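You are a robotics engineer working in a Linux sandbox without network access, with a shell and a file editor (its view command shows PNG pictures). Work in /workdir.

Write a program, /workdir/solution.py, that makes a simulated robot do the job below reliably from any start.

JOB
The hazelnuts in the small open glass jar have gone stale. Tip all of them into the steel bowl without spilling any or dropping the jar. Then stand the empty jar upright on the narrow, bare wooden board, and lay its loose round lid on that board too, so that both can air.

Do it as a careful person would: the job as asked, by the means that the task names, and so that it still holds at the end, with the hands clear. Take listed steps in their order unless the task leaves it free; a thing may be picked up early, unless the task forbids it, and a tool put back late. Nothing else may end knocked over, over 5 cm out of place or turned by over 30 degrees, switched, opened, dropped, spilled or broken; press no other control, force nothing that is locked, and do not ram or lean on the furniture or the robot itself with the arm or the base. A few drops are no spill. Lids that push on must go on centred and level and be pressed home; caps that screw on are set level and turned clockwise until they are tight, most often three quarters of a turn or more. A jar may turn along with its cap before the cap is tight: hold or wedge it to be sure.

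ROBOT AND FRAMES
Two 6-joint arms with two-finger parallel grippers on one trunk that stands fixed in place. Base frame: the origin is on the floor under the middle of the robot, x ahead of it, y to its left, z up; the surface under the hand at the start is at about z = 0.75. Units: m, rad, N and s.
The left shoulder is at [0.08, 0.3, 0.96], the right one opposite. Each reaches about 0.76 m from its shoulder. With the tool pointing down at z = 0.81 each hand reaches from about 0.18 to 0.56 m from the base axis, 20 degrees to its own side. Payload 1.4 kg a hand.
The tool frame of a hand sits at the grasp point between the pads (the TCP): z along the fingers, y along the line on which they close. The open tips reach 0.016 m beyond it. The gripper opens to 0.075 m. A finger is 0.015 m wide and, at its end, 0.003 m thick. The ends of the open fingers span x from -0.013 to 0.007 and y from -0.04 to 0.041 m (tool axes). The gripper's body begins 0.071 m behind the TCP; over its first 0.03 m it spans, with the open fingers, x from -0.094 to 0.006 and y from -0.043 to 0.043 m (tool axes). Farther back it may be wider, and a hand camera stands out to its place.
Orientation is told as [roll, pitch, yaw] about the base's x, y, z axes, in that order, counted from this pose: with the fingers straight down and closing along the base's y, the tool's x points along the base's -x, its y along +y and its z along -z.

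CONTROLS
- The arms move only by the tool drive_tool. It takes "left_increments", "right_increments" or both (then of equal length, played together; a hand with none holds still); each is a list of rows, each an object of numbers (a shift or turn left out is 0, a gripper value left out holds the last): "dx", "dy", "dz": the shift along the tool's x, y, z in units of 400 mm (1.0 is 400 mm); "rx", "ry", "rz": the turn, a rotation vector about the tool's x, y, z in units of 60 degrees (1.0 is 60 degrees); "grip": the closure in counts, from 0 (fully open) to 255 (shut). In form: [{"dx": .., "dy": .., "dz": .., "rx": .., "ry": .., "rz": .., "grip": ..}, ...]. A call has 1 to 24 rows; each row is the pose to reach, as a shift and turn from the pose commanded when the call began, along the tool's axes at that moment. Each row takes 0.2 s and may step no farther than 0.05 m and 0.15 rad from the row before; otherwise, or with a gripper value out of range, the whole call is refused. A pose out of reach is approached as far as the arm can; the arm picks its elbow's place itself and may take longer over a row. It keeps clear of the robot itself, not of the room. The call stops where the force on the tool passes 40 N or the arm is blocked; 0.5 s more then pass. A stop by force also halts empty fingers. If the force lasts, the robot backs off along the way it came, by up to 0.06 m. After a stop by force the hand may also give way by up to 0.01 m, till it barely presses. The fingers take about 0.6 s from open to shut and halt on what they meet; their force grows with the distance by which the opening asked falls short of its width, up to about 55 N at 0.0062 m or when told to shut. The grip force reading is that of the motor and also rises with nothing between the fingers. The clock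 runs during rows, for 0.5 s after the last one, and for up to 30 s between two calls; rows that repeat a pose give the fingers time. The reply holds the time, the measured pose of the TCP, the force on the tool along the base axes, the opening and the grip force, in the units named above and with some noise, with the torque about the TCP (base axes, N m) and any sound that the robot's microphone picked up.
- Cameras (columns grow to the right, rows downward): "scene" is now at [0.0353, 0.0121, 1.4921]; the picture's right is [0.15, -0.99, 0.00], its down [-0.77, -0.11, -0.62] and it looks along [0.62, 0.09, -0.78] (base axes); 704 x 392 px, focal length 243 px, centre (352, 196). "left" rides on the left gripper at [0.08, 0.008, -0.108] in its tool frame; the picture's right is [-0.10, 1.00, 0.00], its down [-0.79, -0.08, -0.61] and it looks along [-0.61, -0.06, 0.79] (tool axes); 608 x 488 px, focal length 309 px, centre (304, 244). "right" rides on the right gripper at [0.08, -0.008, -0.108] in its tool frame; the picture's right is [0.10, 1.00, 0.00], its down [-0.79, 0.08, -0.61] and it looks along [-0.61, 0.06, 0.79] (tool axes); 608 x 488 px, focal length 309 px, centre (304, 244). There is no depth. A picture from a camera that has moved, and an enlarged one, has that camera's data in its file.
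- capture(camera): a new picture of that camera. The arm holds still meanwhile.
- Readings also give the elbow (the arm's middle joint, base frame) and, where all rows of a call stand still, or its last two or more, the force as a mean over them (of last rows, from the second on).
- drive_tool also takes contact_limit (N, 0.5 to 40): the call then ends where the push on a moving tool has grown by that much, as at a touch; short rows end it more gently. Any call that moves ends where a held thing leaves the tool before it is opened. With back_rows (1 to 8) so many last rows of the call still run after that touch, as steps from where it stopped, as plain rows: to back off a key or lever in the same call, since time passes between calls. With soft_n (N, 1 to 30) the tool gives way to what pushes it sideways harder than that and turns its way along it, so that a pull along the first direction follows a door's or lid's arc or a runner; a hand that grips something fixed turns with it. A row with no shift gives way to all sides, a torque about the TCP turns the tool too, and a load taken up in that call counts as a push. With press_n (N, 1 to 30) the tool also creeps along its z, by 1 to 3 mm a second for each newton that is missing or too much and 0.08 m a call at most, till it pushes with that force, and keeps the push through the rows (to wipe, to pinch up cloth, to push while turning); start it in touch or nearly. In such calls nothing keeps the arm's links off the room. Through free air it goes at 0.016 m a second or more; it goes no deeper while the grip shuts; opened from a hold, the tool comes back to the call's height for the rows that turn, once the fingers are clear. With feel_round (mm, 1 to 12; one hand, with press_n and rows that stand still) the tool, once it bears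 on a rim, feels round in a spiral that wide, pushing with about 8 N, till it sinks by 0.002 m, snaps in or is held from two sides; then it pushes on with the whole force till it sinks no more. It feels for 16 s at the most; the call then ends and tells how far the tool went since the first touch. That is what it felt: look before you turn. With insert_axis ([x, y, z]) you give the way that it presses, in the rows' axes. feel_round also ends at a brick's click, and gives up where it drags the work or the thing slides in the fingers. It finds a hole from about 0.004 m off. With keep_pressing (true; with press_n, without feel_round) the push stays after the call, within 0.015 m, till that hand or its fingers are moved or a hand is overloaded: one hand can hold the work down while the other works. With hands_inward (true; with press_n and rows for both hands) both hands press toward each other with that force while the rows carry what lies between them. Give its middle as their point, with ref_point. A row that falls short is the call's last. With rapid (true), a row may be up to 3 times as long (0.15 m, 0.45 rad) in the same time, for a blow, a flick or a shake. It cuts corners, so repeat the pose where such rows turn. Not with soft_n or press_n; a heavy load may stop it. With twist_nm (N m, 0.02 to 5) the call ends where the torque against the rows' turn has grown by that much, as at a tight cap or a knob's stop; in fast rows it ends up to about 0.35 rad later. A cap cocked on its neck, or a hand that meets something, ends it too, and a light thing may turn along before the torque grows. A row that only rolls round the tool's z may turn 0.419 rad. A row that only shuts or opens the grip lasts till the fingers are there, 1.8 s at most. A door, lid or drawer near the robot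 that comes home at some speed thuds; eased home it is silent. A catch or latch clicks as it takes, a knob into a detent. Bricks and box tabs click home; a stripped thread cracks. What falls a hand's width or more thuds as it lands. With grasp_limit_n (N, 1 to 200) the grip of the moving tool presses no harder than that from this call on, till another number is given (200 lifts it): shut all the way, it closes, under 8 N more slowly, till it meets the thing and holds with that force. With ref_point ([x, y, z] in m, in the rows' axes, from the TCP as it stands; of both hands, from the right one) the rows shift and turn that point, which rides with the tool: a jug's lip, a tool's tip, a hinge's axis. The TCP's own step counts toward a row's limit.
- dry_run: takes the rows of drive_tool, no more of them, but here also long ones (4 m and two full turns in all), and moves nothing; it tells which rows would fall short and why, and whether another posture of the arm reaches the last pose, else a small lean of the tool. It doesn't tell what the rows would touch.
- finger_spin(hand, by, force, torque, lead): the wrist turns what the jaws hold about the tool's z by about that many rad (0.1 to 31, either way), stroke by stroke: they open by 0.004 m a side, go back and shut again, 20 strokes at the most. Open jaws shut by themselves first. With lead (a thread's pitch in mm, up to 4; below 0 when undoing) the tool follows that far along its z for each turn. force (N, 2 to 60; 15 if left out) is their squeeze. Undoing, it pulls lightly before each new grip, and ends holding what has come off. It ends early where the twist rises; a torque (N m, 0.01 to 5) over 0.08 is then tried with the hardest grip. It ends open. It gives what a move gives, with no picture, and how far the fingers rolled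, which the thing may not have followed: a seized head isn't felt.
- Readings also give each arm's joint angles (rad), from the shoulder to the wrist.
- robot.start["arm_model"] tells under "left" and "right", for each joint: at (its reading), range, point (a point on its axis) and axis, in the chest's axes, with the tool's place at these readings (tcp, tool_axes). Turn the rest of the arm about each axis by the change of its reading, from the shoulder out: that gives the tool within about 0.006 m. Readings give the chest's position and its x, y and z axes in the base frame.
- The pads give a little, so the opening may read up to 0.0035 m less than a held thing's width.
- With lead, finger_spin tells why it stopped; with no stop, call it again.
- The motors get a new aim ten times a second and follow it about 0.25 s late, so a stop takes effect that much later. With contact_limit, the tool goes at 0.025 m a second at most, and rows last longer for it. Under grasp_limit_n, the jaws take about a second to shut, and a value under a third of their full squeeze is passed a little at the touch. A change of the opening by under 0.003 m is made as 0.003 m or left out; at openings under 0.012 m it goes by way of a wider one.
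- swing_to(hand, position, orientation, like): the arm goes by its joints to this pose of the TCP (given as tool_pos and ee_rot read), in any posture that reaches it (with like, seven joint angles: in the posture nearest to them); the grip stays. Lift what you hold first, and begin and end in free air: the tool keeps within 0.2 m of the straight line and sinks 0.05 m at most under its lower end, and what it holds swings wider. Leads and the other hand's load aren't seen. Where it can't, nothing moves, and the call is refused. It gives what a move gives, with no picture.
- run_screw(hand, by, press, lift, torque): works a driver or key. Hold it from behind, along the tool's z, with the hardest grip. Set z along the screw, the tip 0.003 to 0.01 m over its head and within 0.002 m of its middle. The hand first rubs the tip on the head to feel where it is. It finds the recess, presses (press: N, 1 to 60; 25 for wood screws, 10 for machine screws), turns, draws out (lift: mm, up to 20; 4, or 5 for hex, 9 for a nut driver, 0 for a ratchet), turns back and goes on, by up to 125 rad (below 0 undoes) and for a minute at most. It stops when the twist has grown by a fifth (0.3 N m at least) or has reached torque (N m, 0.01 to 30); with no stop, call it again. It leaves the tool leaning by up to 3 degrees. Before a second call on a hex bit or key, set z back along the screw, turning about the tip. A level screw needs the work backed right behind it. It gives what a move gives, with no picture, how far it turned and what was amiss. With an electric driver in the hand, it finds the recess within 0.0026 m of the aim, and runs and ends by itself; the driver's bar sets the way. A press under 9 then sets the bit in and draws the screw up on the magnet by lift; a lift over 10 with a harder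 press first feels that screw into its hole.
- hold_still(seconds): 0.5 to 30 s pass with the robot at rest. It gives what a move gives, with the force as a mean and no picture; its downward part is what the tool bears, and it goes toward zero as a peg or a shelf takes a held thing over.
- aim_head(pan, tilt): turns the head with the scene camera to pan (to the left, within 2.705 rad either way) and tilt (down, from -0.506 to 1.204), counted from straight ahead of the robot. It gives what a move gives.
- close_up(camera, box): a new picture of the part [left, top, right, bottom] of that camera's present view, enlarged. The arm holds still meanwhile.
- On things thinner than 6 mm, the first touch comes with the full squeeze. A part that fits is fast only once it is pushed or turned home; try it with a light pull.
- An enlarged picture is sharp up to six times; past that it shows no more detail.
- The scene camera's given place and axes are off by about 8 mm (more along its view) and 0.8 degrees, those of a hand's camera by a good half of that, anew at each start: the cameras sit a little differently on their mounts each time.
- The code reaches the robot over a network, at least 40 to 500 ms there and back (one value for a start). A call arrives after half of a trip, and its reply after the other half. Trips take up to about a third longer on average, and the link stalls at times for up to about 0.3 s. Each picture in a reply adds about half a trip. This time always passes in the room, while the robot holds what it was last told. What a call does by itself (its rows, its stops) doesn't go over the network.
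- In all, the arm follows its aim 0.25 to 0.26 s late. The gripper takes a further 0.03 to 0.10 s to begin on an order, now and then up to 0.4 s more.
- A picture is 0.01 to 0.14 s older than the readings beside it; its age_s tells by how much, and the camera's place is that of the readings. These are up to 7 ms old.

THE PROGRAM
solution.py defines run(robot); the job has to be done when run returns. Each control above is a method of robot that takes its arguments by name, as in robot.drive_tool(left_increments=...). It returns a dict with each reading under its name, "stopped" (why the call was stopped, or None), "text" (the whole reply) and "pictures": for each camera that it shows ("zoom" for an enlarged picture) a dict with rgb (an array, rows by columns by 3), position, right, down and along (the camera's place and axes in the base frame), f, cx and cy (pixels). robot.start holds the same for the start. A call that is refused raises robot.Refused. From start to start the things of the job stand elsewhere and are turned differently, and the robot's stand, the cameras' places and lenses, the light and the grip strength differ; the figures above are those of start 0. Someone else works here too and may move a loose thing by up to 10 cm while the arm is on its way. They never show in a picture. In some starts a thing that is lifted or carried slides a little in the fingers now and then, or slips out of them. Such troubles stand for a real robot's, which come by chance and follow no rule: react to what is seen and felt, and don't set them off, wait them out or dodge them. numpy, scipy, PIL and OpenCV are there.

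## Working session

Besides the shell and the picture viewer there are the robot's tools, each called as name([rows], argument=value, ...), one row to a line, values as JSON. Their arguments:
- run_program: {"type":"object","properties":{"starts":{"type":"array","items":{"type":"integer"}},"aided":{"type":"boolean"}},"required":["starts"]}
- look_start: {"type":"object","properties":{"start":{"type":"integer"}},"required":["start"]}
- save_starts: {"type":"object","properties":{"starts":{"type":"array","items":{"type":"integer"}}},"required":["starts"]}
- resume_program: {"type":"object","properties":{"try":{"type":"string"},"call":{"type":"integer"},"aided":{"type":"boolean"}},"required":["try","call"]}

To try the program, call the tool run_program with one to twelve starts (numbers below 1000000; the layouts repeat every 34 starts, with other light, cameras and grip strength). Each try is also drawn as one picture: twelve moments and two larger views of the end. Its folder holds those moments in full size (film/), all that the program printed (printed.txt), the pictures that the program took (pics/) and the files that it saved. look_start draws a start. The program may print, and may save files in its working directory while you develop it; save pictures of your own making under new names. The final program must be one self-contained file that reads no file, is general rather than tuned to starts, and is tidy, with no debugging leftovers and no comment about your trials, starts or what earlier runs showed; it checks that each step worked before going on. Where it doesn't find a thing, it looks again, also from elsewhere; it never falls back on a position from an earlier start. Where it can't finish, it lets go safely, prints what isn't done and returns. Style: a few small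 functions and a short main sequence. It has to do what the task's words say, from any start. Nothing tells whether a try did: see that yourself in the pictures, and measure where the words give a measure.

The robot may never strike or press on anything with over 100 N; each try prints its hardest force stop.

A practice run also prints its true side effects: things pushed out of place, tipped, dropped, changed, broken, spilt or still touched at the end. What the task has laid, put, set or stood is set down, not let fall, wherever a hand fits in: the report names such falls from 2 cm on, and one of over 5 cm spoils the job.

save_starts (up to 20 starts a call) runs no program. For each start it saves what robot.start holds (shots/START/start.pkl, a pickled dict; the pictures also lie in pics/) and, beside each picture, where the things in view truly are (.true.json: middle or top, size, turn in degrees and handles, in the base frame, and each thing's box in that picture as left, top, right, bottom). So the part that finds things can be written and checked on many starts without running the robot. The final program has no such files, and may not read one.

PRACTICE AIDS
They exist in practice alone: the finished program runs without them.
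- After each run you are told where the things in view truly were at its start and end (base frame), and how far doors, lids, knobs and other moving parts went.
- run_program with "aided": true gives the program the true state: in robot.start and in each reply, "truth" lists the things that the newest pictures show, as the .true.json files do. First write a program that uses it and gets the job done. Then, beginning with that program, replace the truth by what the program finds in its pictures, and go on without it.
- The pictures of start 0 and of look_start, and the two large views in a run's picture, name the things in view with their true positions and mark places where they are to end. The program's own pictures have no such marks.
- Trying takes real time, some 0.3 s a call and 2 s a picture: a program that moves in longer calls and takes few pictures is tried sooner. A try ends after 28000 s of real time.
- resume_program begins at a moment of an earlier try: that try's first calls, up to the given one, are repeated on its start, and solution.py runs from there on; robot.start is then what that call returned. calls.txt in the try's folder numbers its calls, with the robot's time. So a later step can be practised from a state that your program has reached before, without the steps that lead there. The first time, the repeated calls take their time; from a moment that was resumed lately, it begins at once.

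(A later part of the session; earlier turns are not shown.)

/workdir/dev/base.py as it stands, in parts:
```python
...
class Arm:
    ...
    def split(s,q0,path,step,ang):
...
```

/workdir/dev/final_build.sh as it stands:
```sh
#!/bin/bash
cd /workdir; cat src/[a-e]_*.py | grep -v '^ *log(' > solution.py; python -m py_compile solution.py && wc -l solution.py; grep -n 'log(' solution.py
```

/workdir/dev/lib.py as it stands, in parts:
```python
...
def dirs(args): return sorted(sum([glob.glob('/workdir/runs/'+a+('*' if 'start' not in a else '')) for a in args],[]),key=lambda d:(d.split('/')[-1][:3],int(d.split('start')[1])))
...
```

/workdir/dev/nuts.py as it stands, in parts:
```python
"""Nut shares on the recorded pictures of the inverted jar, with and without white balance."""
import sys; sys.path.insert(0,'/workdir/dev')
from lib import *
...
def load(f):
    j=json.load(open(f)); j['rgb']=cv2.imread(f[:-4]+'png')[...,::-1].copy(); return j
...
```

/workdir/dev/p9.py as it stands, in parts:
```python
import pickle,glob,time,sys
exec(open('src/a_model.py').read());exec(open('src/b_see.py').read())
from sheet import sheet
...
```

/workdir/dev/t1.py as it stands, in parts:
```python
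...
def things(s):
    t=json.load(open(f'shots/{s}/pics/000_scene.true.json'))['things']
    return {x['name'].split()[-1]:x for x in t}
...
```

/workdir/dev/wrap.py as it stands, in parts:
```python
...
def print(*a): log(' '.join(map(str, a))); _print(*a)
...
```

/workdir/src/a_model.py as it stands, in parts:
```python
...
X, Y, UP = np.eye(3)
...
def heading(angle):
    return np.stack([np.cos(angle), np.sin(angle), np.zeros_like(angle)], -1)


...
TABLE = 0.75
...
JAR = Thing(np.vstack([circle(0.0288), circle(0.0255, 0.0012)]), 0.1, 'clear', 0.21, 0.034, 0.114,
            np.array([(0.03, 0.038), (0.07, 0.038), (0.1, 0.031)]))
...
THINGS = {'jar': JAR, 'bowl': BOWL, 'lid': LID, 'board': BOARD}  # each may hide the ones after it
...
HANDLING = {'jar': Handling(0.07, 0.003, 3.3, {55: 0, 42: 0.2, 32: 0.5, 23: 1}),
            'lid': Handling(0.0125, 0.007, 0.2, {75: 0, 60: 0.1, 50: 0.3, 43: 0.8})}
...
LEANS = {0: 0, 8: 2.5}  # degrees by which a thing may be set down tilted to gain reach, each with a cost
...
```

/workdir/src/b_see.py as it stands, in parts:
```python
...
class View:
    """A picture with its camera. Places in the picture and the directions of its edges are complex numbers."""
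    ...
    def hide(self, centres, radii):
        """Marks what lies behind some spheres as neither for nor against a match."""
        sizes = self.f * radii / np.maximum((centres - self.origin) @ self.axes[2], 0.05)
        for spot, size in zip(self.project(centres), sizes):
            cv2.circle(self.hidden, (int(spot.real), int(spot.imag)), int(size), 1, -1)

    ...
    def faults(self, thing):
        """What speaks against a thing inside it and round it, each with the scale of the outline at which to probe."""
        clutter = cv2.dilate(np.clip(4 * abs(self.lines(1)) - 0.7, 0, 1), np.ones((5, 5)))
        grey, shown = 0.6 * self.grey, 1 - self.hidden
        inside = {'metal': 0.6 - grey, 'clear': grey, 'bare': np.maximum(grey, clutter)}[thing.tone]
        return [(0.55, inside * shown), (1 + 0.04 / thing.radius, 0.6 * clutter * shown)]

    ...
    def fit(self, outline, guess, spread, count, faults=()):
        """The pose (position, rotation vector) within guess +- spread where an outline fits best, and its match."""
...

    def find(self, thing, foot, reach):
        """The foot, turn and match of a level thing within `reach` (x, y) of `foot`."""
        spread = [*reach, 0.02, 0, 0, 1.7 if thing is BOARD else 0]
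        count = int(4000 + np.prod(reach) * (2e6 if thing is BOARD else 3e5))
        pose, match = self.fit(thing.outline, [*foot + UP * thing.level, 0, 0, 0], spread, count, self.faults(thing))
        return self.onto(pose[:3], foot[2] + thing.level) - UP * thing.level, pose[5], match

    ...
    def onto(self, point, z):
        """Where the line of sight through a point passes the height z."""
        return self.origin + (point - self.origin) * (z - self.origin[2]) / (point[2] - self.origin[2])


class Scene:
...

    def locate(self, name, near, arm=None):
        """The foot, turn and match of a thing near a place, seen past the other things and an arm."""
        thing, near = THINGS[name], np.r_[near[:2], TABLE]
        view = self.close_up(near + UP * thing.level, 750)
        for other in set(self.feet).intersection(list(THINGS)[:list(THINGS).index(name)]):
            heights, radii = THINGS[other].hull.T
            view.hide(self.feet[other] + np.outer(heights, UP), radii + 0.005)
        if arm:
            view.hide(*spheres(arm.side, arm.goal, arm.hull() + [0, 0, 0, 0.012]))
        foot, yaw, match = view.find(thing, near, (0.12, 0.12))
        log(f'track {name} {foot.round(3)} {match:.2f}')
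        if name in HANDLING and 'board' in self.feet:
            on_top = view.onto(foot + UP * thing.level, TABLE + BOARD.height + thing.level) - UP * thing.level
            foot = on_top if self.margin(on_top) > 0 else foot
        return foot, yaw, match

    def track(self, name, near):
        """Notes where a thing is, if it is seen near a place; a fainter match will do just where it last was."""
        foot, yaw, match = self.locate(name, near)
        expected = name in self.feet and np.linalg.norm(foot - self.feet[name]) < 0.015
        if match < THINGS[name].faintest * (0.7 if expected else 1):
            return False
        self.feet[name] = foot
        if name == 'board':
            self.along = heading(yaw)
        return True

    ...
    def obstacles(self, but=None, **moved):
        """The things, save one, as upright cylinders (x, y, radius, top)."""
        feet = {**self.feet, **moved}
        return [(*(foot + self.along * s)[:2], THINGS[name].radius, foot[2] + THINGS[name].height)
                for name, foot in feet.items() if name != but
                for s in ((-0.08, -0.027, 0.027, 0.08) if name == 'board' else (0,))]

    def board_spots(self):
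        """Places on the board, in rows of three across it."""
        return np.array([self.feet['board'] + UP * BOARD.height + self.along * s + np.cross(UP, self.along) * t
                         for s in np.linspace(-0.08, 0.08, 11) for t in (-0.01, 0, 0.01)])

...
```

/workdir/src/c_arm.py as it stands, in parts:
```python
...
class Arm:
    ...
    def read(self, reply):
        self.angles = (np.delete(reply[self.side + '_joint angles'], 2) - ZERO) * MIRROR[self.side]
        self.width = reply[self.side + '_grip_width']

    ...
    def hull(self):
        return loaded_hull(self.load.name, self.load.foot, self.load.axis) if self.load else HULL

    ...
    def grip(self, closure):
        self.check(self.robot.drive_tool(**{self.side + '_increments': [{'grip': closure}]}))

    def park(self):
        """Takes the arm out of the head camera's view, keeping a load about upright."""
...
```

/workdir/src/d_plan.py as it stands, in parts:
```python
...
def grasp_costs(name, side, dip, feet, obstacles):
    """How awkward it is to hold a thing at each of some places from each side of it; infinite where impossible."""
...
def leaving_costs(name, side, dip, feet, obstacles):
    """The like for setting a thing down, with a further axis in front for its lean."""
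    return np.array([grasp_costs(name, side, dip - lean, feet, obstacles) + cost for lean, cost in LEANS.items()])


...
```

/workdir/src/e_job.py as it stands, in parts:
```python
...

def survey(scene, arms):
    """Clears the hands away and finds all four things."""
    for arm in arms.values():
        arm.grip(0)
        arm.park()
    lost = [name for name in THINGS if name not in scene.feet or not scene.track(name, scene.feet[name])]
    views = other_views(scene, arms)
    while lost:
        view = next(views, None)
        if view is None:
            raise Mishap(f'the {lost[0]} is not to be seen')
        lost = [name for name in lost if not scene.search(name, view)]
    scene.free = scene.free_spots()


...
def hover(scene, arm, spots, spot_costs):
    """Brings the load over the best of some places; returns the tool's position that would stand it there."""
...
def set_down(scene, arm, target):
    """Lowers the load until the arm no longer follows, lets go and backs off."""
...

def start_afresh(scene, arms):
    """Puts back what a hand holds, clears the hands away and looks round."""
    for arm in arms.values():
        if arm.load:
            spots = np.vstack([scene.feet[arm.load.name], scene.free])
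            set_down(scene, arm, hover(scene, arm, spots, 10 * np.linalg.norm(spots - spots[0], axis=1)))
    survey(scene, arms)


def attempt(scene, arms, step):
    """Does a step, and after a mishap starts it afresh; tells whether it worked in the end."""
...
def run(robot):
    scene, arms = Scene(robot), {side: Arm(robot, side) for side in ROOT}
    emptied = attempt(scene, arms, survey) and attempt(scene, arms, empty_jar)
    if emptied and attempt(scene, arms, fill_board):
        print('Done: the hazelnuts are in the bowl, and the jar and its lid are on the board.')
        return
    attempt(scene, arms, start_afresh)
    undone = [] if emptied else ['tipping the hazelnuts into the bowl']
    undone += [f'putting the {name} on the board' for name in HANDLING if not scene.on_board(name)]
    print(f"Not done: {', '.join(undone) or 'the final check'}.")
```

View /workdir/view/a.png

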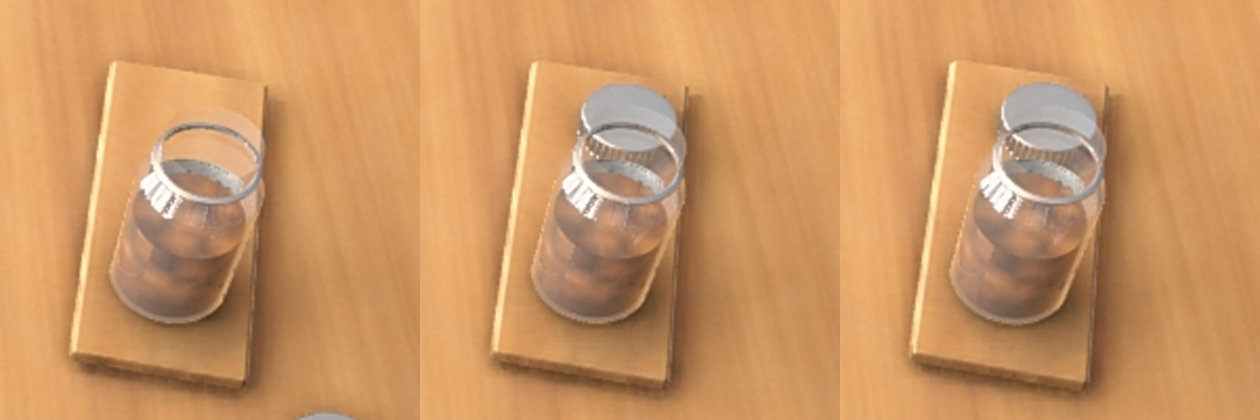

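```bash
cd /workdir && cat > dev/j2.py <<'EOF'
"""True against best false match of the jar in the last survey of each try."""
import sys; sys.path.insert(0,'/workdir/dev')
from nuts import *
out=[]
for d in dirs(sys.argv[1:]):
    Z=sorted(glob.glob(d+'/pics/*zoom.json'),key=lambda f:int(f.split('/')[-1].split('_')[0]))
    f=d+'/pics/256_zoom.json' if '2010' in d else Z[-5]
    v=View(load(f),1); near=v.onto(v.origin+v.axes[2],TABLE+.1)-UP*.1
    foot,_,m=v.find(JAR,near,(.12,.12)); old=v.match
    def match(lines,faults,outline,poses):
        z=TABLE+.1; p=v.origin+(poses[:,:3]-v.origin)*((z-v.origin[2])/(poses[:,2]-v.origin[2]))[:,None]
        return old(lines,faults,outline,poses)*(np.linalg.norm(p[:,:2]-foot[:2],axis=1)>.015)
    v.match=match; f2,_,m2=v.find(JAR,near,(.12,.12)); out.append((round(float(m),2),round(float(m2),2),int(np.linalg.norm(f2-foot)*1e3),d[-4:]))
print(sorted(out))
EOF
python dev/j2.py 037 038 039
```

```text
[(0.02, 0.01, 262, '2014'), (0.02, 0.03, 82, '2037'), (0.03, 0.02, 20, '2024'), (0.03, 0.03, 53, '2015'), (0.03, 0.03, 54, '2013'), (0.03, 0.03, 73, '2006'), (0.04, 0.04, 79, '2038'), (0.05, 0.04, 18, '2027'), (0.05, 0.05, 17, '2029'), (0.05, 0.05, 31, '2035'), (0.05, 0.05, 73, '2016'), (0.05, 0.05, 264, '2020'), (0.06, 0.05, 19, '2019'), (0.06, 0.05, 32, '2007'), (0.06, 0.06, 20, '2036'), (0.06, 0.12, 53, '2023'), (0.07, 0.03, 121, '2010'), (0.07, 0.04, 46, '2028'), (0.07, 0.06, 145, '2022'), (0.08, 0.07, 177, '2017'), (0.08, 0.11, 156, '2025'), (0.09, 0.05, 19, '2034'), (0.09, 0.06, 18, '2018'), (0.09, 0.06, 190, '2009'), (0.09, 0.07, 16, '2031'), (0.09, 0.09, 54, '2026'), (0.1, 0.07, 16, '2021'), (0.1, 0.1, 44, '2032'), (0.11, 0.07, 130, '2011'), (0.11, 0.08, 47, '2039'), (0.12, 0.06, 64, '2030'), (0.13, 0.09, 54, '2033'), (0.35, 0.11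, 75, '2012'), (0.37, 0.12, 124, '2008')]
```

```bash
cd /workdir && sed -i 's|near=v.onto(v.origin+v.axes\[2\],TABLE+.1)-UP\*.1|c=(352+196j-v.centre)/v.f; near=v.onto(v.origin+np.array([c.real,c.imag,1])@v.axes,TABLE+.1)-UP*.1|' dev/j2.py && python dev/j2.py 037 038 039
```

```text
[(0.14, 0.13, 35, '2010'), (0.29, 0.13, 103, '2035'), (0.29, 0.15, 16, '2034'), (0.3, 0.09, 92, '2011'), (0.31, 0.15, 93, '2026'), (0.32, 0.14, 94, '2039'), (0.33, 0.12, 93, '2033'), (0.33, 0.14, 65, '2016'), (0.34, 0.12, 70, '2013'), (0.34, 0.14, 110, '2029'), (0.34, 0.15, 135, '2019'), (0.35, 0.12, 72, '2006'), (0.35, 0.12, 100, '2027'), (0.35, 0.13, 32, '2018'), (0.35, 0.14, 70, '2012'), (0.35, 0.16, 143, '2036'), (0.36, 0.11, 80, '2038'), (0.36, 0.12, 92, '2031'), (0.36, 0.13, 91, '2032'), (0.36, 0.13, 107, '2014'), (0.36, 0.15, 55, '2023'), (0.36, 0.17, 124, '2007'), (0.37, 0.1, 84, '2009'), (0.37, 0.1, 114, '2025'), (0.37, 0.11, 172, '2037'), (0.37, 0.12, 124, '2008'), (0.37, 0.13, 74, '2017'), (0.38, 0.11, 94, '2028'), (0.38, 0.13, 47, '2030'), (0.38, 0.15, 46, '2022'), (0.38, 0.15, 88, '2015'), (0.38, 0.17, 131, '2021'), (0.39, 0.12, 80, '2020'), (0.41, 0.14, 98, '2024')]
```

```bash
cd /workdir && python - <<'EOF'
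def sub(f, pairs):
    s = open('src/' + f).read()
    for a, b in pairs:
        assert s.count(a) == 1, (f, a, s.count(a))
        s = s.replace(a, b)
    open('src/' + f, 'w').write(s)
sub('b_see.py', [
('''    def find(self, thing, foot, reach):
        """The foot, turn and match of a level thing within `reach` (x, y) of `foot`."""
''','''    def find(self, thing, foot, reach, outline_only=False):
        """The foot, turn and match of a level thing within `reach` (x, y) of `foot`."""
'''),
('''        pose, match = self.fit(thing.outline, [*foot + UP * thing.level, 0, 0, 0], spread, count, self.faults(thing))
''','''        faults = [] if outline_only else self.faults(thing)
        pose, match = self.fit(thing.outline, [*foot + UP * thing.level, 0, 0, 0], spread, count, faults)
'''),
("    def locate(self, name, near, arm=None):", "    def locate(self, name, near, arm=None, reach=0.12, outline_only=False):"),
("view.find(thing, near, (0.12, 0.12))", "view.find(thing, near, (reach, reach), outline_only)"),
('''        """Notes where a thing is, if it is seen near a place; a fainter match will do just where it last was."""
        foot, yaw, match = self.locate(name, near)
        expected = name in self.feet and np.linalg.norm(foot - self.feet[name]) < 0.015
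        if match < THINGS[name].faintest * (0.7 if expected else 1):
            return False
''','''        """Notes where a thing is, if it is seen near a place; just where it last was, its outline alone will do."""
        foot, yaw, match = self.locate(name, near)
        if match < THINGS[name].faintest and name in self.feet:
            foot, yaw, match = self.locate(name, self.feet[name], reach=0.015, outline_only=True)
        if match < THINGS[name].faintest:
            return False
'''),
])
sub('d_plan.py', [
('''    """The like for setting a thing down, with a further axis in front for its lean."""
    return np.array([grasp_costs(name, side, dip - lean, feet, obstacles) + cost for lean, cost in LEANS.items()])
''','''    """The like for setting a thing down where nothing stands, with a further axis in front for its lean."""
    x, y, radius, top = np.transpose(obstacles)
    taken = (np.hypot(feet[:, :1] - x, feet[:, 1:2] - y) < radius + THINGS[name].radius) & (top > feet[:, 2:] + 0.006)
    costs = np.array([grasp_costs(name, side, dip - lean, feet, obstacles) + cost for lean, cost in LEANS.items()])
    return np.where(taken.any(1, keepdims=True), np.inf, costs)
'''),
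])
sub('e_job.py', [
('''def survey(scene, arms):
    """Clears the hands away and finds all four things."""
    for arm in arms.values():
        arm.grip(0)
        arm.park()
''','''def clear_hands(scene, arms):
    """Puts back what a hand holds and takes both hands out of the way."""
    for arm in arms.values():
        if arm.load:
            spots = np.vstack([scene.feet[arm.load.name], scene.free])
            set_down(scene, arm, hover(scene, arm, spots, 10 * np.linalg.norm(spots - spots[0], axis=1)))
        arm.grip(0)
        arm.park()


def survey(scene, arms):
    """Clears the hands away and finds all four things."""
    clear_hands(scene, arms)
'''),
('''def start_afresh(scene, arms):
    """Puts back what a hand holds, clears the hands away and looks round."""
    for arm in arms.values():
        if arm.load:
            spots = np.vstack([scene.feet[arm.load.name], scene.free])
            set_down(scene, arm, hover(scene, arm, spots, 10 * np.linalg.norm(spots - spots[0], axis=1)))
    survey(scene, arms)


''',''),
("                start_afresh(scene, arms)\n","                survey(scene, arms)\n"),
("    attempt(scene, arms, start_afresh)\n","    attempt(scene, arms, clear_hands)\n"),
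])
EOF
cat > dev/j3.py <<'EOF'
"""Outline-only matches at the true place and at empty places, in the last survey of each try."""
import sys; sys.path.insert(0,'/workdir/dev')
from nuts import *
out={n:[] for n in THINGS}
for d in dirs(sys.argv[1:]):
    if '2010' in d: continue
    Z=sorted(glob.glob(d+'/pics/*zoom.json'),key=lambda f:int(f.split('/')[-1].split('_')[0]))[-5:]; feet={}
    for f,(name,th) in zip(Z,THINGS.items()):
        v=View(load(f),1); c=(352+196j-v.centre)/v.f; near=v.onto(v.origin+np.array([c.real,c.imag,1])@v.axes,TABLE+th.level)-UP*th.level
        for o,ft in feet.items(): h,r=THINGS[o].hull.T; v.hide(ft+np.outer(h,UP),r+.005)
        foot,_,m=v.find(th,near,(.12,.12))
        if name in HANDLING: foot=v.onto(foot+UP*th.level,TABLE+.012+th.level)-UP*th.level
        feet[name]=foot; foot=np.r_[foot[:2],TABLE]
        t=v.find(th,foot+[.005,-.005,0],(.015,.015),True)[2]
        fl=max(v.find(th,foot+.06*heading(np.array(a)),(.015,.015),True)[2] for a in (.5,2.6,4.7))
        out[name].append((m,t,fl))
for n,a in out.items(): print(n,THINGS[n].faintest,'wide',np.percentile(np.array(a)[:,0],[0,10,50]),'outline true',np.percentile(np.array(a)[:,1],[0,10,50]),'false',np.percentile(np.array(a)[:,2],[50,90,100]))
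EOF
timeout 570 python dev/j3.py 037 038 039
```

```text
jar 0.21 wide [0.287 0.305 0.359] outline true [0.389 0.404 0.426] false [0.148 0.213 0.337]
bowl 0.2 wide [0.327 0.356 0.435] outline true [0.418 0.472 0.508] false [0.073 0.098 0.109]
lid 0.3 wide [0.377 0.382 0.461] outline true [0.523 0.531 0.554] false [0.104 0.137 0.19 ]
board 0.19 wide [0.165 0.215 0.264] outline true [0.176 0.249 0.283] false [0.083 0.106 0.116]
```

```bash
cd /workdir && python - <<'EOF'
s=open('src/b_see.py').read()
a='''        """Notes where a thing is, if it is seen near a place; just where it last was, its outline alone will do."""
        foot, yaw, match = self.locate(name, near)
        if match < THINGS[name].faintest and name in self.feet:
            foot, yaw, match = self.locate(name, self.feet[name], reach=0.015, outline_only=True)
        if match < THINGS[name].faintest:
            return False
'''
b='''        """Notes where a thing is, if it is seen near a place; just where it last was, a faint outline will do."""
        foot, yaw, match = self.locate(name, near)
        needed = THINGS[name].faintest
        if match < needed and name in self.feet:
            foot, yaw, match = self.locate(name, self.feet[name], reach=0.015, outline_only=True)
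            needed *= 0.75
        if match < needed:
            return False
'''
assert s.count(a)==1; open('src/b_see.py','w').write(s.replace(a,b))
EOF
cp solution.py dev/solution_final_037.py; dev/final_build.sh >/dev/null; awk 'length > 120' solution.py; grep -n start_afresh solution.py; diff dev/solution_final_037.py solution.py | grep -c '^[<>]'
python - <<'EOF'
import numpy as np, json, glob, importlib.util
def mod(f):
    G={}; exec(open(f).read(),G); return G
old,new=mod('dev/solution_final_037.py'),mod('solution.py')
diffs=0
for s in range(1000,1034):
    T={}
    for f in glob.glob(f'shots/{s}/pics/*.true.json'):
        for t in json.load(open(f))['things']: T[t['name'].split()[-1]]=t
    if len(T)<4: continue
    R=[]
    for G in(old,new):
        sc=G['Scene'].__new__(G['Scene']); sc.feet={k:np.r_[t['centre'][:2],.75] for k,t in T.items()}; sc.along=G['heading'](np.radians(T['board']['yaw'])); sc.free=np.zeros((0,3))
        spots=np.vstack([sc.board_spots(),sc.feet['jar']])
        R.append([G['leaving_costs'](n,side,d,np.vstack([sc.board_spots(),sc.feet[n]]),sc.obstacles(n)) for n,d in(('jar',42),('jar',150),('lid',60)) for side in('left','right')])
    n=sum(int((np.isinf(a)!=np.isinf(b)).any((0,2)).sum()) for a,b in zip(*R))
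    if n: print(s,'places newly ruled out:',n)
print('compared', new['leaving_costs']('jar','left',42,np.zeros((0,3)),sc.obstacles('jar')).shape)
EOF
```

```text
50
compared (2, 0, 60)
```

run_program(starts=[2010,2029,2032])

```text
start 2010: the program ran to its end; ended at 259 s after 227 calls; force stops 0; side effects: none; picture: runs/040_start2010/film.png
truly, at the start (base frame, m): hazelnuts jar middle [0.472, -0.205, 0.807], turned 83.0 degrees; mixing bowl middle [0.527, 0.19, 0.801], turned -71.0 degrees; serving board middle [0.658, -0.249, 0.756], turned -12.0 degrees; lid middle [0.48, -0.31, 0.757], turned -180.0 degrees
truly, at the end (base frame, m): hazelnuts jar middle [0.597, -0.24, 0.819], turned 77.0 degrees; mixing bowl middle [0.527, 0.19, 0.801], turned -71.0 degrees; serving board middle [0.658, -0.249, 0.756], turned -12.0 degrees; lid middle [0.72, -0.273, 0.769], turned -169.0 degrees
Done: the hazelnuts are in the bowl, and the jar and its lid are on the board.

start 2029: the program ran to its end; ended at 340 s after 318 calls; force stops 0; side effects: none; picture: runs/040_start2029/film.png
truly, at the start (base frame, m): hazelnuts jar middle [0.696, -0.042, 0.807], turned -168.0 degrees; mixing bowl middle [0.622, 0.213, 0.801], turned 141.0 degrees; serving board middle [0.782, -0.233, 0.756], turned 166.0 degrees; lid middle [0.578, -0.2, 0.757], turned -180.0 degrees
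truly, at the end (base frame, m): hazelnuts jar middle [0.789, -0.237, 0.819], turned 172.0 degrees; mixing bowl middle [0.622, 0.213, 0.801], turned 141.0 degrees; serving board middle [0.782, -0.233, 0.756], turned 166.0 degrees; lid middle [0.704, -0.225, 0.769], turned 174.0 degrees
Done: the hazelnuts are in the bowl, and the jar and its lid are on the board.

start 2032: the program ran to its end; ended at 309 s after 255 calls; force stops 0; side effects: none; picture: runs/040_start2032/film.png
truly, at the start (base frame, m): hazelnuts jar middle [0.432, 0.181, 0.807], turned -172.0 degrees; mixing bowl middle [0.61, 0.321, 0.801], turned 99.0 degrees; serving board middle [0.666, -0.028, 0.756], turned 23.0 degrees; lid middle [0.443, -0.15, 0.757], turned -180.0 degrees
truly, at the end (base frame, m): hazelnuts jar middle [0.704, -0.003, 0.819], turned 161.0 degrees; mixing bowl middle [0.61, 0.321, 0.801], turned 99.0 degrees; serving board middle [0.666, -0.028, 0.756], turned 22.0 degrees; lid middle [0.603, -0.055, 0.769], turned 180.0 degrees
Done: the hazelnuts are in the bowl, and the jar and its lid are on the board.
```

```bash
cd /workdir; wc solution.py; md5sum solution.py; ls; python -m py_compile solution.py && echo ok
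```

```text
  939  5796 46536 solution.py
31d1de83fc52d8aa29abd09a373943c2  solution.py
__pycache__
dev
kin_check.py
pics
runs
shots
solution.py
src
src_bak_026
start0
view
ok
```

```bash
cd /workdir; sed -n 1,420p solution.py
```

```text
"""Tips the hazelnuts into the steel bowl, then puts the jar and its lid on the bare board."""
from collections import namedtuple

import cv2
import numpy as np
from scipy.optimize import least_squares
from scipy.spatial.transform import Rotation

X, Y, UP = np.eye(3)
RNG = np.random.default_rng(0)


class Mishap(Exception):
    """A step did not work out."""


# ---------------------------------------------------------------- geometry

def turn(axis, angle=1.0):
    vec = np.asarray(axis, float) * np.asarray(angle, float)[..., None]
    return Rotation.from_rotvec(vec.reshape(-1, 3)).as_matrix().reshape(vec.shape[:-1] + (3, 3))


def rotvec(rot):
    return Rotation.from_matrix(rot).as_rotvec()


def heading(angle):
    return np.stack([np.cos(angle), np.sin(angle), np.zeros_like(angle)], -1)


def unit(vec):
    return vec / np.linalg.norm(vec, axis=-1, keepdims=True)


def place(pos, rot, points):
    return pos[..., None, :] + points @ np.swapaxes(rot, -1, -2)


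def circle(radius, z=0.0):
    return radius * heading(np.linspace(0, 2 * np.pi, 37)) + UP * z


def polyline(corners, counts):
    sides = [np.linspace(a, b, n, endpoint=False) for a, b, n in zip(corners, corners[1:], counts)]
    return np.vstack(sides + [corners[-1]])


# ---------------------------------------------------------------- the things

# outline: the edges by which a thing is known, `level` above its foot; tone: how it looks inside them;
# faintest: the lowest match that counts as seeing it; hull: spheres (height, radius) round it.
Thing = namedtuple('Thing', 'outline level tone faintest radius height hull')
TABLE = 0.75
WORKSPACE = np.array([0.53, 0.0, TABLE])
JAR = Thing(np.vstack([circle(0.0288), circle(0.0255, 0.0012)]), 0.1, 'clear', 0.21, 0.034, 0.114,
            np.array([(0.03, 0.038), (0.07, 0.038), (0.1, 0.031)]))
BOWL = Thing(circle(0.104), 0.101, 'metal', 0.2, 0.104, 0.101, np.array([(0.085, 0.104)]))
LID = Thing(circle(0.0286), 0.015, 'metal', 0.3, 0.029, 0.015, np.array([(0.015, 0.03)]))
BOARD = Thing(polyline(np.array([(1, 1, 0), (-1, 1, 0), (-1, -1, 0), (1, -1, 0), (1, 1, 0)]) * [0.118, 0.049, 0],
                       (14, 14, 14, 14)), 0.011, 'bare', 0.19, 0.06, 0.012, None)
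THINGS = {'jar': JAR, 'bowl': BOWL, 'lid': LID, 'board': BOARD}  # each may hide the ones after it
BOARD_HALF = np.array([0.12, 0.05])
MOUTH = 0.024
ANYTHING = [(0.6, 0.0, 0.7, TABLE + BOARD.height + JAR.height)]  # an obstacle that stands for the whole table

# pinch: height of the grip above the foot; depth: its place along the fingers; weight in N;
# dips: slopes of the fingers in degrees, each with a cost.
Handling = namedtuple('Handling', 'pinch depth weight dips')
HANDLING = {'jar': Handling(0.07, 0.003, 3.3, {55: 0, 42: 0.2, 32: 0.5, 23: 1}),
            'lid': Handling(0.0125, 0.007, 0.2, {75: 0, 60: 0.1, 50: 0.3, 43: 0.8})}
POURING_DIPS = (147, 154)  # past the vertical: the camera is on top and looks into the jar
LEANS = {0: 0, 8: 2.5}  # degrees by which a thing may be set down tilted to gain reach, each with a cost


# ---------------------------------------------------------------- the arm's model

DOWN = np.diag([-1.0, 1.0, -1.0])
ROOT = {'left': np.array([0.06, 0.3, 0.96]), 'right': np.array([0.06, -0.3, 0.96])}
MIRROR = {'left': np.array([-1, 1, 1, 1, -1, -1]), 'right': np.ones(6)}
ZERO = np.array([0, 0, 0, 0, np.pi / 2, 0])
PARKED = {'left': np.array([1.2, -0.45, 1.9, 1.0, 0, 0]), 'right': np.array([-1.2, -0.45, 1.9, 1.0, 0, 0])}
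SHOULDER, UPPER, FORE, SKEW, WRIST = 0.02, 0.264, 0.2522, 0.24, 0.074
HAND = np.array([0.044, 0.0, 0.1663])
LOW = np.array([-2.58, -1.536, SKEW, -1.536, -1.536, -2.059])
HIGH = np.array([2.58, 2.059, 3.054, 1.536, 1.536, 2.059])
STIFFNESS = np.array([80, 80, 80, 10, 10, 10])
FRICTION = np.array([0.002, 0.011, 0.008, 0.007, 0.003, 0.003])
DECK = np.array([0.16, 0.42, 0.89])  # front, side and top of the robot's own platform
HULL = np.array([(x, s * y, z, r) for x, y, z, r in ((-0.003, 0.039, 0.008, 0.01), (-0.012, 0.042, -0.025, 0.016),
                                                     (-0.02, 0.05, -0.065, 0.024), (-0.075, 0.055, -0.082, 0.022))
                 for s in (1, -1)]
                + [(-0.075, 0, -0.09, 0.026), (-0.044, 0, -0.12, 0.035), (-0.044, 0, -0.166, 0.04),
                   (0, 0, -0.125, 0.015), (0.04, 0, -0.122, 0.012), (0.085, 0, -0.115, 0.02)])
FINGER = polyline([(0.0054, 0.0553, -0.0356), (0.0054, 0.0452, -0.0103), (0.0054, 0.0405, 0.0154),
                   (0.0054, 0.0375, 0.0154), (-0.007, 0.0375, 0.0127), (-0.0343, 0.0375, -0.0256)], (8, 7, 1, 4, 12))
FINGERS = np.vstack([FINGER, FINGER[::-1] * [1, -1, 1]])


def attitude(yaw, dip):
    return turn(UP, yaw) @ turn(Y, np.radians(dip - 90)) @ DOWN


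def bearing(side, point):
    return np.arctan2(point[1] - ROOT[side][1], point[0] - ROOT[side][0])


def forward(side, q):
    """The tool's position and axes, and points along the arm, at joint angles q."""
    swing = turn(UP, q[..., 0])
    elbow = ROOT[side] + swing @ X * SHOULDER + swing @ turn(Y, q[..., 1]) @ UP * UPPER
    knuckle = elbow + swing @ turn(Y, q[..., 1] + q[..., 2] - SKEW) @ UP * FORE
    link = swing @ turn(Y, q[..., 1:4].sum(-1))
    wrist = knuckle + link @ UP * WRIST
    rot = link @ turn(X, q[..., 4]) @ turn(UP, q[..., 5])
    links = [*np.linspace(knuckle, elbow, 5), wrist - link @ X * 0.06]
    return wrist + rot @ HAND, rot, np.stack(links, -2)


def inverse(side, pos, rot):
    """Joint angles for a pose of the tool, and how far they stay within their limits (below 0: out of reach)."""
    wrist = pos - rot @ HAND - ROOT[side]
    swing = np.arctan2(wrist[..., 1], wrist[..., 0])
    m = turn(UP, -swing) @ rot
    pitch = np.arctan2(m[..., 0, 2], m[..., 2, 2]) % (2 * np.pi)
    out = np.hypot(wrist[..., 0], wrist[..., 1]) - SHOULDER - WRIST * np.sin(pitch)
    up = wrist[..., 2] - WRIST * np.cos(pitch)
    span = np.hypot(out, up)
    bend = np.arccos(np.clip((span ** 2 - UPPER ** 2 - FORE ** 2) / (2 * UPPER * FORE), -1, 1))
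    lift = np.arctan2(out, up) - np.arctan2(FORE * np.sin(bend), UPPER + FORE * np.cos(bend))
    q = np.stack([swing, lift, bend + SKEW, pitch - lift - bend - SKEW,
                  -np.arcsin(np.clip(m[..., 1, 2], -1, 1)), np.arctan2(m[..., 1, 0], m[..., 1, 1])], -1)
    slack = np.minimum(q - LOW, HIGH - q)
    slack[..., 2] = np.minimum(HIGH[2] - q[..., 2], (UPPER + FORE - span) * 10)
    return q, slack.min(-1)


def spheres(side, q, hull):
    """Centres and radii of spheres that cover the hand (`hull`, in the tool frame) and the forearm."""
    pos, rot, links = forward(side, q)
    return np.concatenate([place(pos, rot, hull[:, :3]), links], -2), np.r_[hull[:, 3], [0.042] * links.shape[-2]]


def clearance(side, q, obstacles, hull=HULL, floor=TABLE):
    """The gap between the arm and the table, the deck or upright cylinders (x, y, radius, top) higher than `floor`."""
    centres, radii = spheres(side, q, hull)
    gap = np.minimum(centres[..., 2] - TABLE, np.linalg.norm(np.maximum(abs(centres) - DECK, 0), axis=-1))
    gap[..., :2] += 0.02  # the fingertips may go down to the table
    for x, y, radius, top in obstacles:
        aside = np.hypot(centres[..., 0] - x, centres[..., 1] - y) - radius
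        distance = np.hypot(np.maximum(aside, 0), np.maximum(centres[..., 2] - top, 0))
        gap = np.minimum(gap, np.where(top < floor + 0.002, np.inf, distance))
    return (gap - radii).min(-1)


def raised(side, q, level):
    """The posture q with the shoulder lifted until the tool is about at `level`."""
    pos, _, links = forward(side, q)
    angle = max(level - pos[2], 0) / np.linalg.norm(links[0] - ROOT[side])
    return np.clip(q + angle * np.array([0, -1, 0, 1, 0, 0]), LOW + 0.05, HIGH - 0.05)


# ---------------------------------------------------------------- seeing

def white_balance(picture):
    """The gains that undo a strong colour cast, read off the robot's own grey parts at the bottom of a picture."""
    rows, columns = np.array(picture['rgb'].shape[:2]) // 4
    colours = np.log(cv2.blur(picture['rgb'], (5, 5))[-rows:, columns:-columns].reshape(-1, 3) + 12.0)
    warmth = colours[:, 0] - colours[:, 2]
    grey = np.median(colours[warmth <= np.percentile(warmth, 30)], axis=0)
    cast = grey - grey.mean()
    return np.exp(np.clip(cast, -0.05, 0.05) - cast).astype(np.float32)


class View:
    """A picture with its camera. Places in the picture and the directions of its edges are complex numbers."""

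    def __init__(self, picture, gains):
        self.origin = np.array(picture['position'])
        self.axes = np.array([picture['right'], picture['down'], picture['along']])
        self.f, self.centre = picture['f'], complex(picture['cx'], picture['cy'])
        rgb = (cv2.GaussianBlur(picture['rgb'].astype(np.float32), (0, 0), 0.8) + 12) * gains
        self.warmth = (rgb[..., 0] - rgb[..., 2]) / rgb.max(2)
        self.grey = np.clip((0.38 - self.warmth) / 0.2, 0, 1)
        slopes = [np.gradient(c, axis=1) + 1j * np.gradient(c, axis=0) for c in (np.log(rgb.sum(2)), 1.5 * self.warmth)]
        self.edges = sum(s ** 2 for s in slopes) / (sum(abs(s) ** 2 for s in slopes) + 0.03 ** 2)
        self.hidden = np.zeros(self.grey.shape, np.uint8)

    def move(self, pos, rot):
        self.origin, self.axes = pos + rot @ self.origin, self.axes @ rot.T

    def project(self, points):
        seen = (points - self.origin) @ self.axes.T
        return self.centre + self.f * (seen[..., 0] + 1j * seen[..., 1]) / np.maximum(seen[..., 2], 0.01)

    def hide(self, centres, radii):
        """Marks what lies behind some spheres as neither for nor against a match."""
        sizes = self.f * radii / np.maximum((centres - self.origin) @ self.axes[2], 0.05)
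        for spot, size in zip(self.project(centres), sizes):
            cv2.circle(self.hidden, (int(spot.real), int(spot.imag)), int(size), 1, -1)

    def sample(self, image, spots, outside=0):
        rows = np.clip(spots.imag + 1, 0, image.shape[0] + 1).astype(int)
        columns = np.clip(spots.real + 1, 0, image.shape[1] + 1).astype(int)
        return np.pad(image, 1, constant_values=outside)[rows, columns]

    def lines(self, sigma):
        """Edges that stand out from the texture round them, blurred by sigma pixels."""
        pair = np.dstack([self.edges.real, self.edges.imag]).astype(np.float32)
        pair = cv2.GaussianBlur(pair, (0, 0), sigma) - cv2.GaussianBlur(pair, (0, 0), 3 * sigma + 3)
        return pair[..., 0] + 1j * pair[..., 1]

    def faults(self, thing):
        """What speaks against a thing inside it and round it, each with the scale of the outline at which to probe."""
        clutter = cv2.dilate(np.clip(4 * abs(self.lines(1)) - 0.7, 0, 1), np.ones((5, 5)))
        grey, shown = 0.6 * self.grey, 1 - self.hidden
        inside = {'metal': 0.6 - grey, 'clear': grey, 'bare': np.maximum(grey, clutter)}[thing.tone]
        return [(0.55, inside * shown), (1 + 0.04 / thing.radius, 0.6 * clutter * shown)]

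    def match(self, lines, faults, outline, poses):
        """How well edges follow an outline all round, at each of many poses."""
        spots = self.project(place(poses[:, :3], turn(poses[:, 3:]), outline))
        along = np.diff(spots)
        way, middles = np.conj(along / abs(along)) ** 2, spots[:, :-1] + along / 2
        hidden = self.sample(self.hidden, middles, outside=1)
        edge = -(self.sample(lines, middles) * way).real * (1 - hidden)
        edge += hidden * np.minimum(0.5 * edge.sum(1) / ((1 - hidden).sum(1) + 3), 0.16)[:, None]
        quarters = np.array([part.mean(1) for part in np.array_split(edge, 4, axis=1)])
        score = (quarters.mean(0) - 0.6 * quarters.std(0)) * (1 - abs(way.mean(1)) ** 4)
        for scale, fault in faults:
            score *= 1 - self.sample(fault, scale * spots[:, ::3] + (1 - scale) * spots.mean(1, keepdims=True)).mean(1)
        return score

    def fit(self, outline, guess, spread, count, faults=()):
        """The pose (position, rotation vector) within guess +- spread where an outline fits best, and its match."""
        guess, spread = np.array(guess, float), np.array(spread, float)
        pixel = np.linalg.norm(guess[:3] - self.origin) / self.f
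        size = np.linalg.norm(outline - outline.mean(0), axis=1).mean()
        poses = guess + spread * RNG.uniform(-1, 1, (count, 6))
        for blur in np.geomspace(0.004, 0.0002, 16):
            lines = self.lines(max(blur / pixel, 1))
            score = np.concatenate([self.match(lines, faults, outline, part)
                                    for part in np.array_split(poses, len(poses) // 1000)])
            best = poses[np.argsort(-score)[:int(20 + blur * 60000)]]
            a, b, c = best[RNG.integers(len(best), size=(3, 2000))]
            step = (b - c) * RNG.random((2000, 1)) + blur / np.repeat([1, size], 3) * RNG.normal(size=(2000, 6))
            poses = np.vstack([best, np.clip(a + step * RNG.random((2000, 1)), guess - spread, guess + spread)])
        return best[0], score.max()

    def find(self, thing, foot, reach, outline_only=False):
        """The foot, turn and match of a level thing within `reach` (x, y) of `foot`."""
        spread = [*reach, 0.02, 0, 0, 1.7 if thing is BOARD else 0]
        count = int(4000 + np.prod(reach) * (2e6 if thing is BOARD else 3e5))
        faults = [] if outline_only else self.faults(thing)
        pose, match = self.fit(thing.outline, [*foot + UP * thing.level, 0, 0, 0], spread, count, faults)
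        return self.onto(pose[:3], foot[2] + thing.level) - UP * thing.level, pose[5], match

    def spot(self, thing, foot, reach=0.1, rise=0.02, lean=0.0):
        """The pose and match of a thing's outline, seen from close by, within so much of where it should be."""
        spread = [reach, reach, rise, lean, lean, 0]
        faults = [] if thing is JAR else self.faults(thing)[:1]
        return self.fit(thing.outline, [*foot + UP * thing.level, 0, 0, 0], spread, 50000, faults)

    def onto(self, point, z):
        """Where the line of sight through a point passes the height z."""
        return self.origin + (point - self.origin) * (z - self.origin[2]) / (point[2] - self.origin[2])


class Scene:
    """Where the things stand, as the head camera sees them."""

    def __init__(self, robot):
        self.robot, self.feet, self.along, self.free = robot, {}, None, np.zeros((0, 3))
        self.bias = np.zeros(3)  # from where the head camera puts a thing to where the working hand finds it
        self.aim(0.0, 1.0)

    def aim(self, pan, tilt):
        self.robot.aim_head(pan=pan, tilt=tilt)
        picture = self.robot.capture(camera='scene')['pictures']['scene']
        self.gains = white_balance(picture)
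        self.wide = View(picture, self.gains)

    def close_up(self, point, f):
        size = 2 * np.array([self.wide.centre.real, self.wide.centre.imag])
        half = size / 2 * min(self.wide.f / f, 1)
        spot = self.wide.project(point)
        middle = np.clip([spot.real, spot.imag], half, size - half)
        box = np.r_[middle - half, middle + half].astype(int).tolist()
        view = View(self.robot.close_up(camera='scene', box=box)['pictures']['zoom'], self.gains)
        view.move(self.bias, np.eye(3))
        return view

    def correct(self, bias):
        shift, self.bias = bias - self.bias, bias
        self.feet, self.free = {name: foot + shift for name, foot in self.feet.items()}, self.free + shift

    def overview(self):
        return self.close_up(WORKSPACE, 400)

    def locate(self, name, near, arm=None, reach=0.12, outline_only=False):
        """The foot, turn and match of a thing near a place, seen past the other things and an arm."""
        thing, near = THINGS[name], np.r_[near[:2], TABLE]
        view = self.close_up(near + UP * thing.level, 750)
        for other in set(self.feet).intersection(list(THINGS)[:list(THINGS).index(name)]):
            heights, radii = THINGS[other].hull.T
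            view.hide(self.feet[other] + np.outer(heights, UP), radii + 0.005)
        if arm:
            view.hide(*spheres(arm.side, arm.goal, arm.hull() + [0, 0, 0, 0.012]))
        foot, yaw, match = view.find(thing, near, (reach, reach), outline_only)
        if name in HANDLING and 'board' in self.feet:
            on_top = view.onto(foot + UP * thing.level, TABLE + BOARD.height + thing.level) - UP * thing.level
            foot = on_top if self.margin(on_top) > 0 else foot
        return foot, yaw, match

    def track(self, name, near):
        """Notes where a thing is, if it is seen near a place; just where it last was, a faint outline will do."""
        foot, yaw, match = self.locate(name, near)
        needed = THINGS[name].faintest
        if match < needed and name in self.feet:
            foot, yaw, match = self.locate(name, self.feet[name], reach=0.015, outline_only=True)
            needed *= 0.75
        if match < needed:
            return False
        self.feet[name] = foot
        if name == 'board':
            self.along = heading(yaw)
        return True

    def search(self, name, view):
        """Looks closely at the likeliest places in a view of the whole table, until the thing is seen."""
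        finds = [view.find(THINGS[name], WORKSPACE + Y * y, (0.37, 0.2)) for y in (-0.4, 0, 0.4)]
        return any(self.track(name, foot) for foot, _, _ in sorted(finds, key=lambda find: -find[2]))

    def sees_board(self, arm):
        """Whether the board, partly behind an arm, still shows best where it was."""
        foot, yaw, _ = self.locate('board', self.feet['board'], arm)
        return np.linalg.norm(foot - self.feet['board']) < 0.012 and abs(heading(yaw) @ self.along) > 0.995

    def on_board(self, name):
        return {name, 'board'} <= set(self.feet) and self.margin(self.feet[name]) > THINGS[name].radius - 0.001

    def margin(self, foot):
        """How far a place lies inside the board's edges."""
        offset = foot - self.feet['board']
        return (BOARD_HALF - abs(offset @ np.c_[self.along, np.cross(UP, self.along)])).min(-1)

    def obstacles(self, but=None, **moved):
        """The things, save one, as upright cylinders (x, y, radius, top)."""
        feet = {**self.feet, **moved}
        return [(*(foot + self.along * s)[:2], THINGS[name].radius, foot[2] + THINGS[name].height)
                for name, foot in feet.items() if name != but
                for s in ((-0.08, -0.027, 0.027, 0.08) if name == 'board' else (0,))]

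    def board_spots(self):
        """Places on the board, in rows of three across it."""
        return np.array([self.feet['board'] + UP * BOARD.height + self.along * s + np.cross(UP, self.along) * t
                         for s in np.linspace(-0.08, 0.08, 11) for t in (-0.01, 0, 0.01)])

    def free_spots(self):
        """Places on the bare table top: far from any edge, and in the same clear area as that round the board."""
        view, cell = self.overview(), 0.004
        grid = np.dstack(np.broadcast_arrays(*np.mgrid[0.16:0.96:cell, -0.64:0.64:cell], TABLE))
        plain = view.sample(abs(view.lines(1)), view.project(grid), outside=1) < 0.3
        room = cv2.distanceTransform(plain.astype(np.uint8), cv2.DIST_L2, 5) * cell
        areas = cv2.connectedComponents((room > 0.045).astype(np.uint8))[1]
        beside = (areas > 0) & (np.linalg.norm(grid - self.feet['board'], axis=-1) < 0.22)
        free = (areas == np.bincount(areas[beside], minlength=1).argmax()) & (room > 0.06) & (grid[..., 0] < 0.75)
        return grid[::8, ::8][free[::8, ::8]]


# ---------------------------------------------------------------- moving

# A thing in the hand: its foot and axis in the tool frame, and the grip's opening on it.
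Load = namedtuple('Load', 'name dip foot axis width')


def loaded_hull(name, foot, axis):
    return np.vstack([HULL] + [[*foot + axis * height, radius] for height, radius in THINGS[name].hull])


def subdivide(side, start, path, step, angle):
    """A path of postures with enough put in between that the tool shifts and turns by no more than so much."""
    postures = [start]
    for q in path:
        pos, rot, _ = forward(side, np.linspace(postures[-1], q, 9))
        shift = np.linalg.norm(np.diff(pos, axis=0), axis=1).max() * 8
        twist = np.linalg.norm(rotvec(np.swapaxes(rot[:-1], 1, 2) @ rot[1:]), axis=1).max() * 8
        postures += list(np.linspace(postures[-1], q, int(max(shift / step, twist / angle)) + 2)[1:])
    return postures[1:]


class Arm:
    """One arm, driven in its true joint angles: the read ones plus offsets that it learns from its camera."""

    def __init__(self, robot, side):
        self.robot, self.side = robot, side
        self.offset, self.bias, self.sightings = np.zeros(6), np.zeros(3), []
        self.mounts, self.gains = [], []
        self.load, self.weight = None, 0.0
        self.way, self.trim = np.zeros(6), np.zeros(6)
        self.read(robot.start)
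        self.goal = self.command = self.angles

    def read(self, reply):
        self.angles = (np.delete(reply[self.side + '_joint angles'], 2) - ZERO) * MIRROR[self.side]
        self.width = reply[self.side + '_grip_width']

    def pose(self):
        return forward(self.side, self.angles + self.offset)[:2]

    def hull(self):
        return loaded_hull(self.load.name, self.load.foot, self.load.axis) if self.load else HULL

    def sag(self, q):
        """How far the joints give for each newton in the hand."""
        return (forward(self.side, q)[0][2] - forward(self.side, q + 1e-4 * np.eye(6))[0][:, 2]) / 1e-4 / STIFFNESS

    def aim(self, q):
        """The command that brings the soft, sticky joints to q."""
        self.way = np.where(abs(q - self.goal) > 4e-4, np.sign(q - self.goal), self.way)
```

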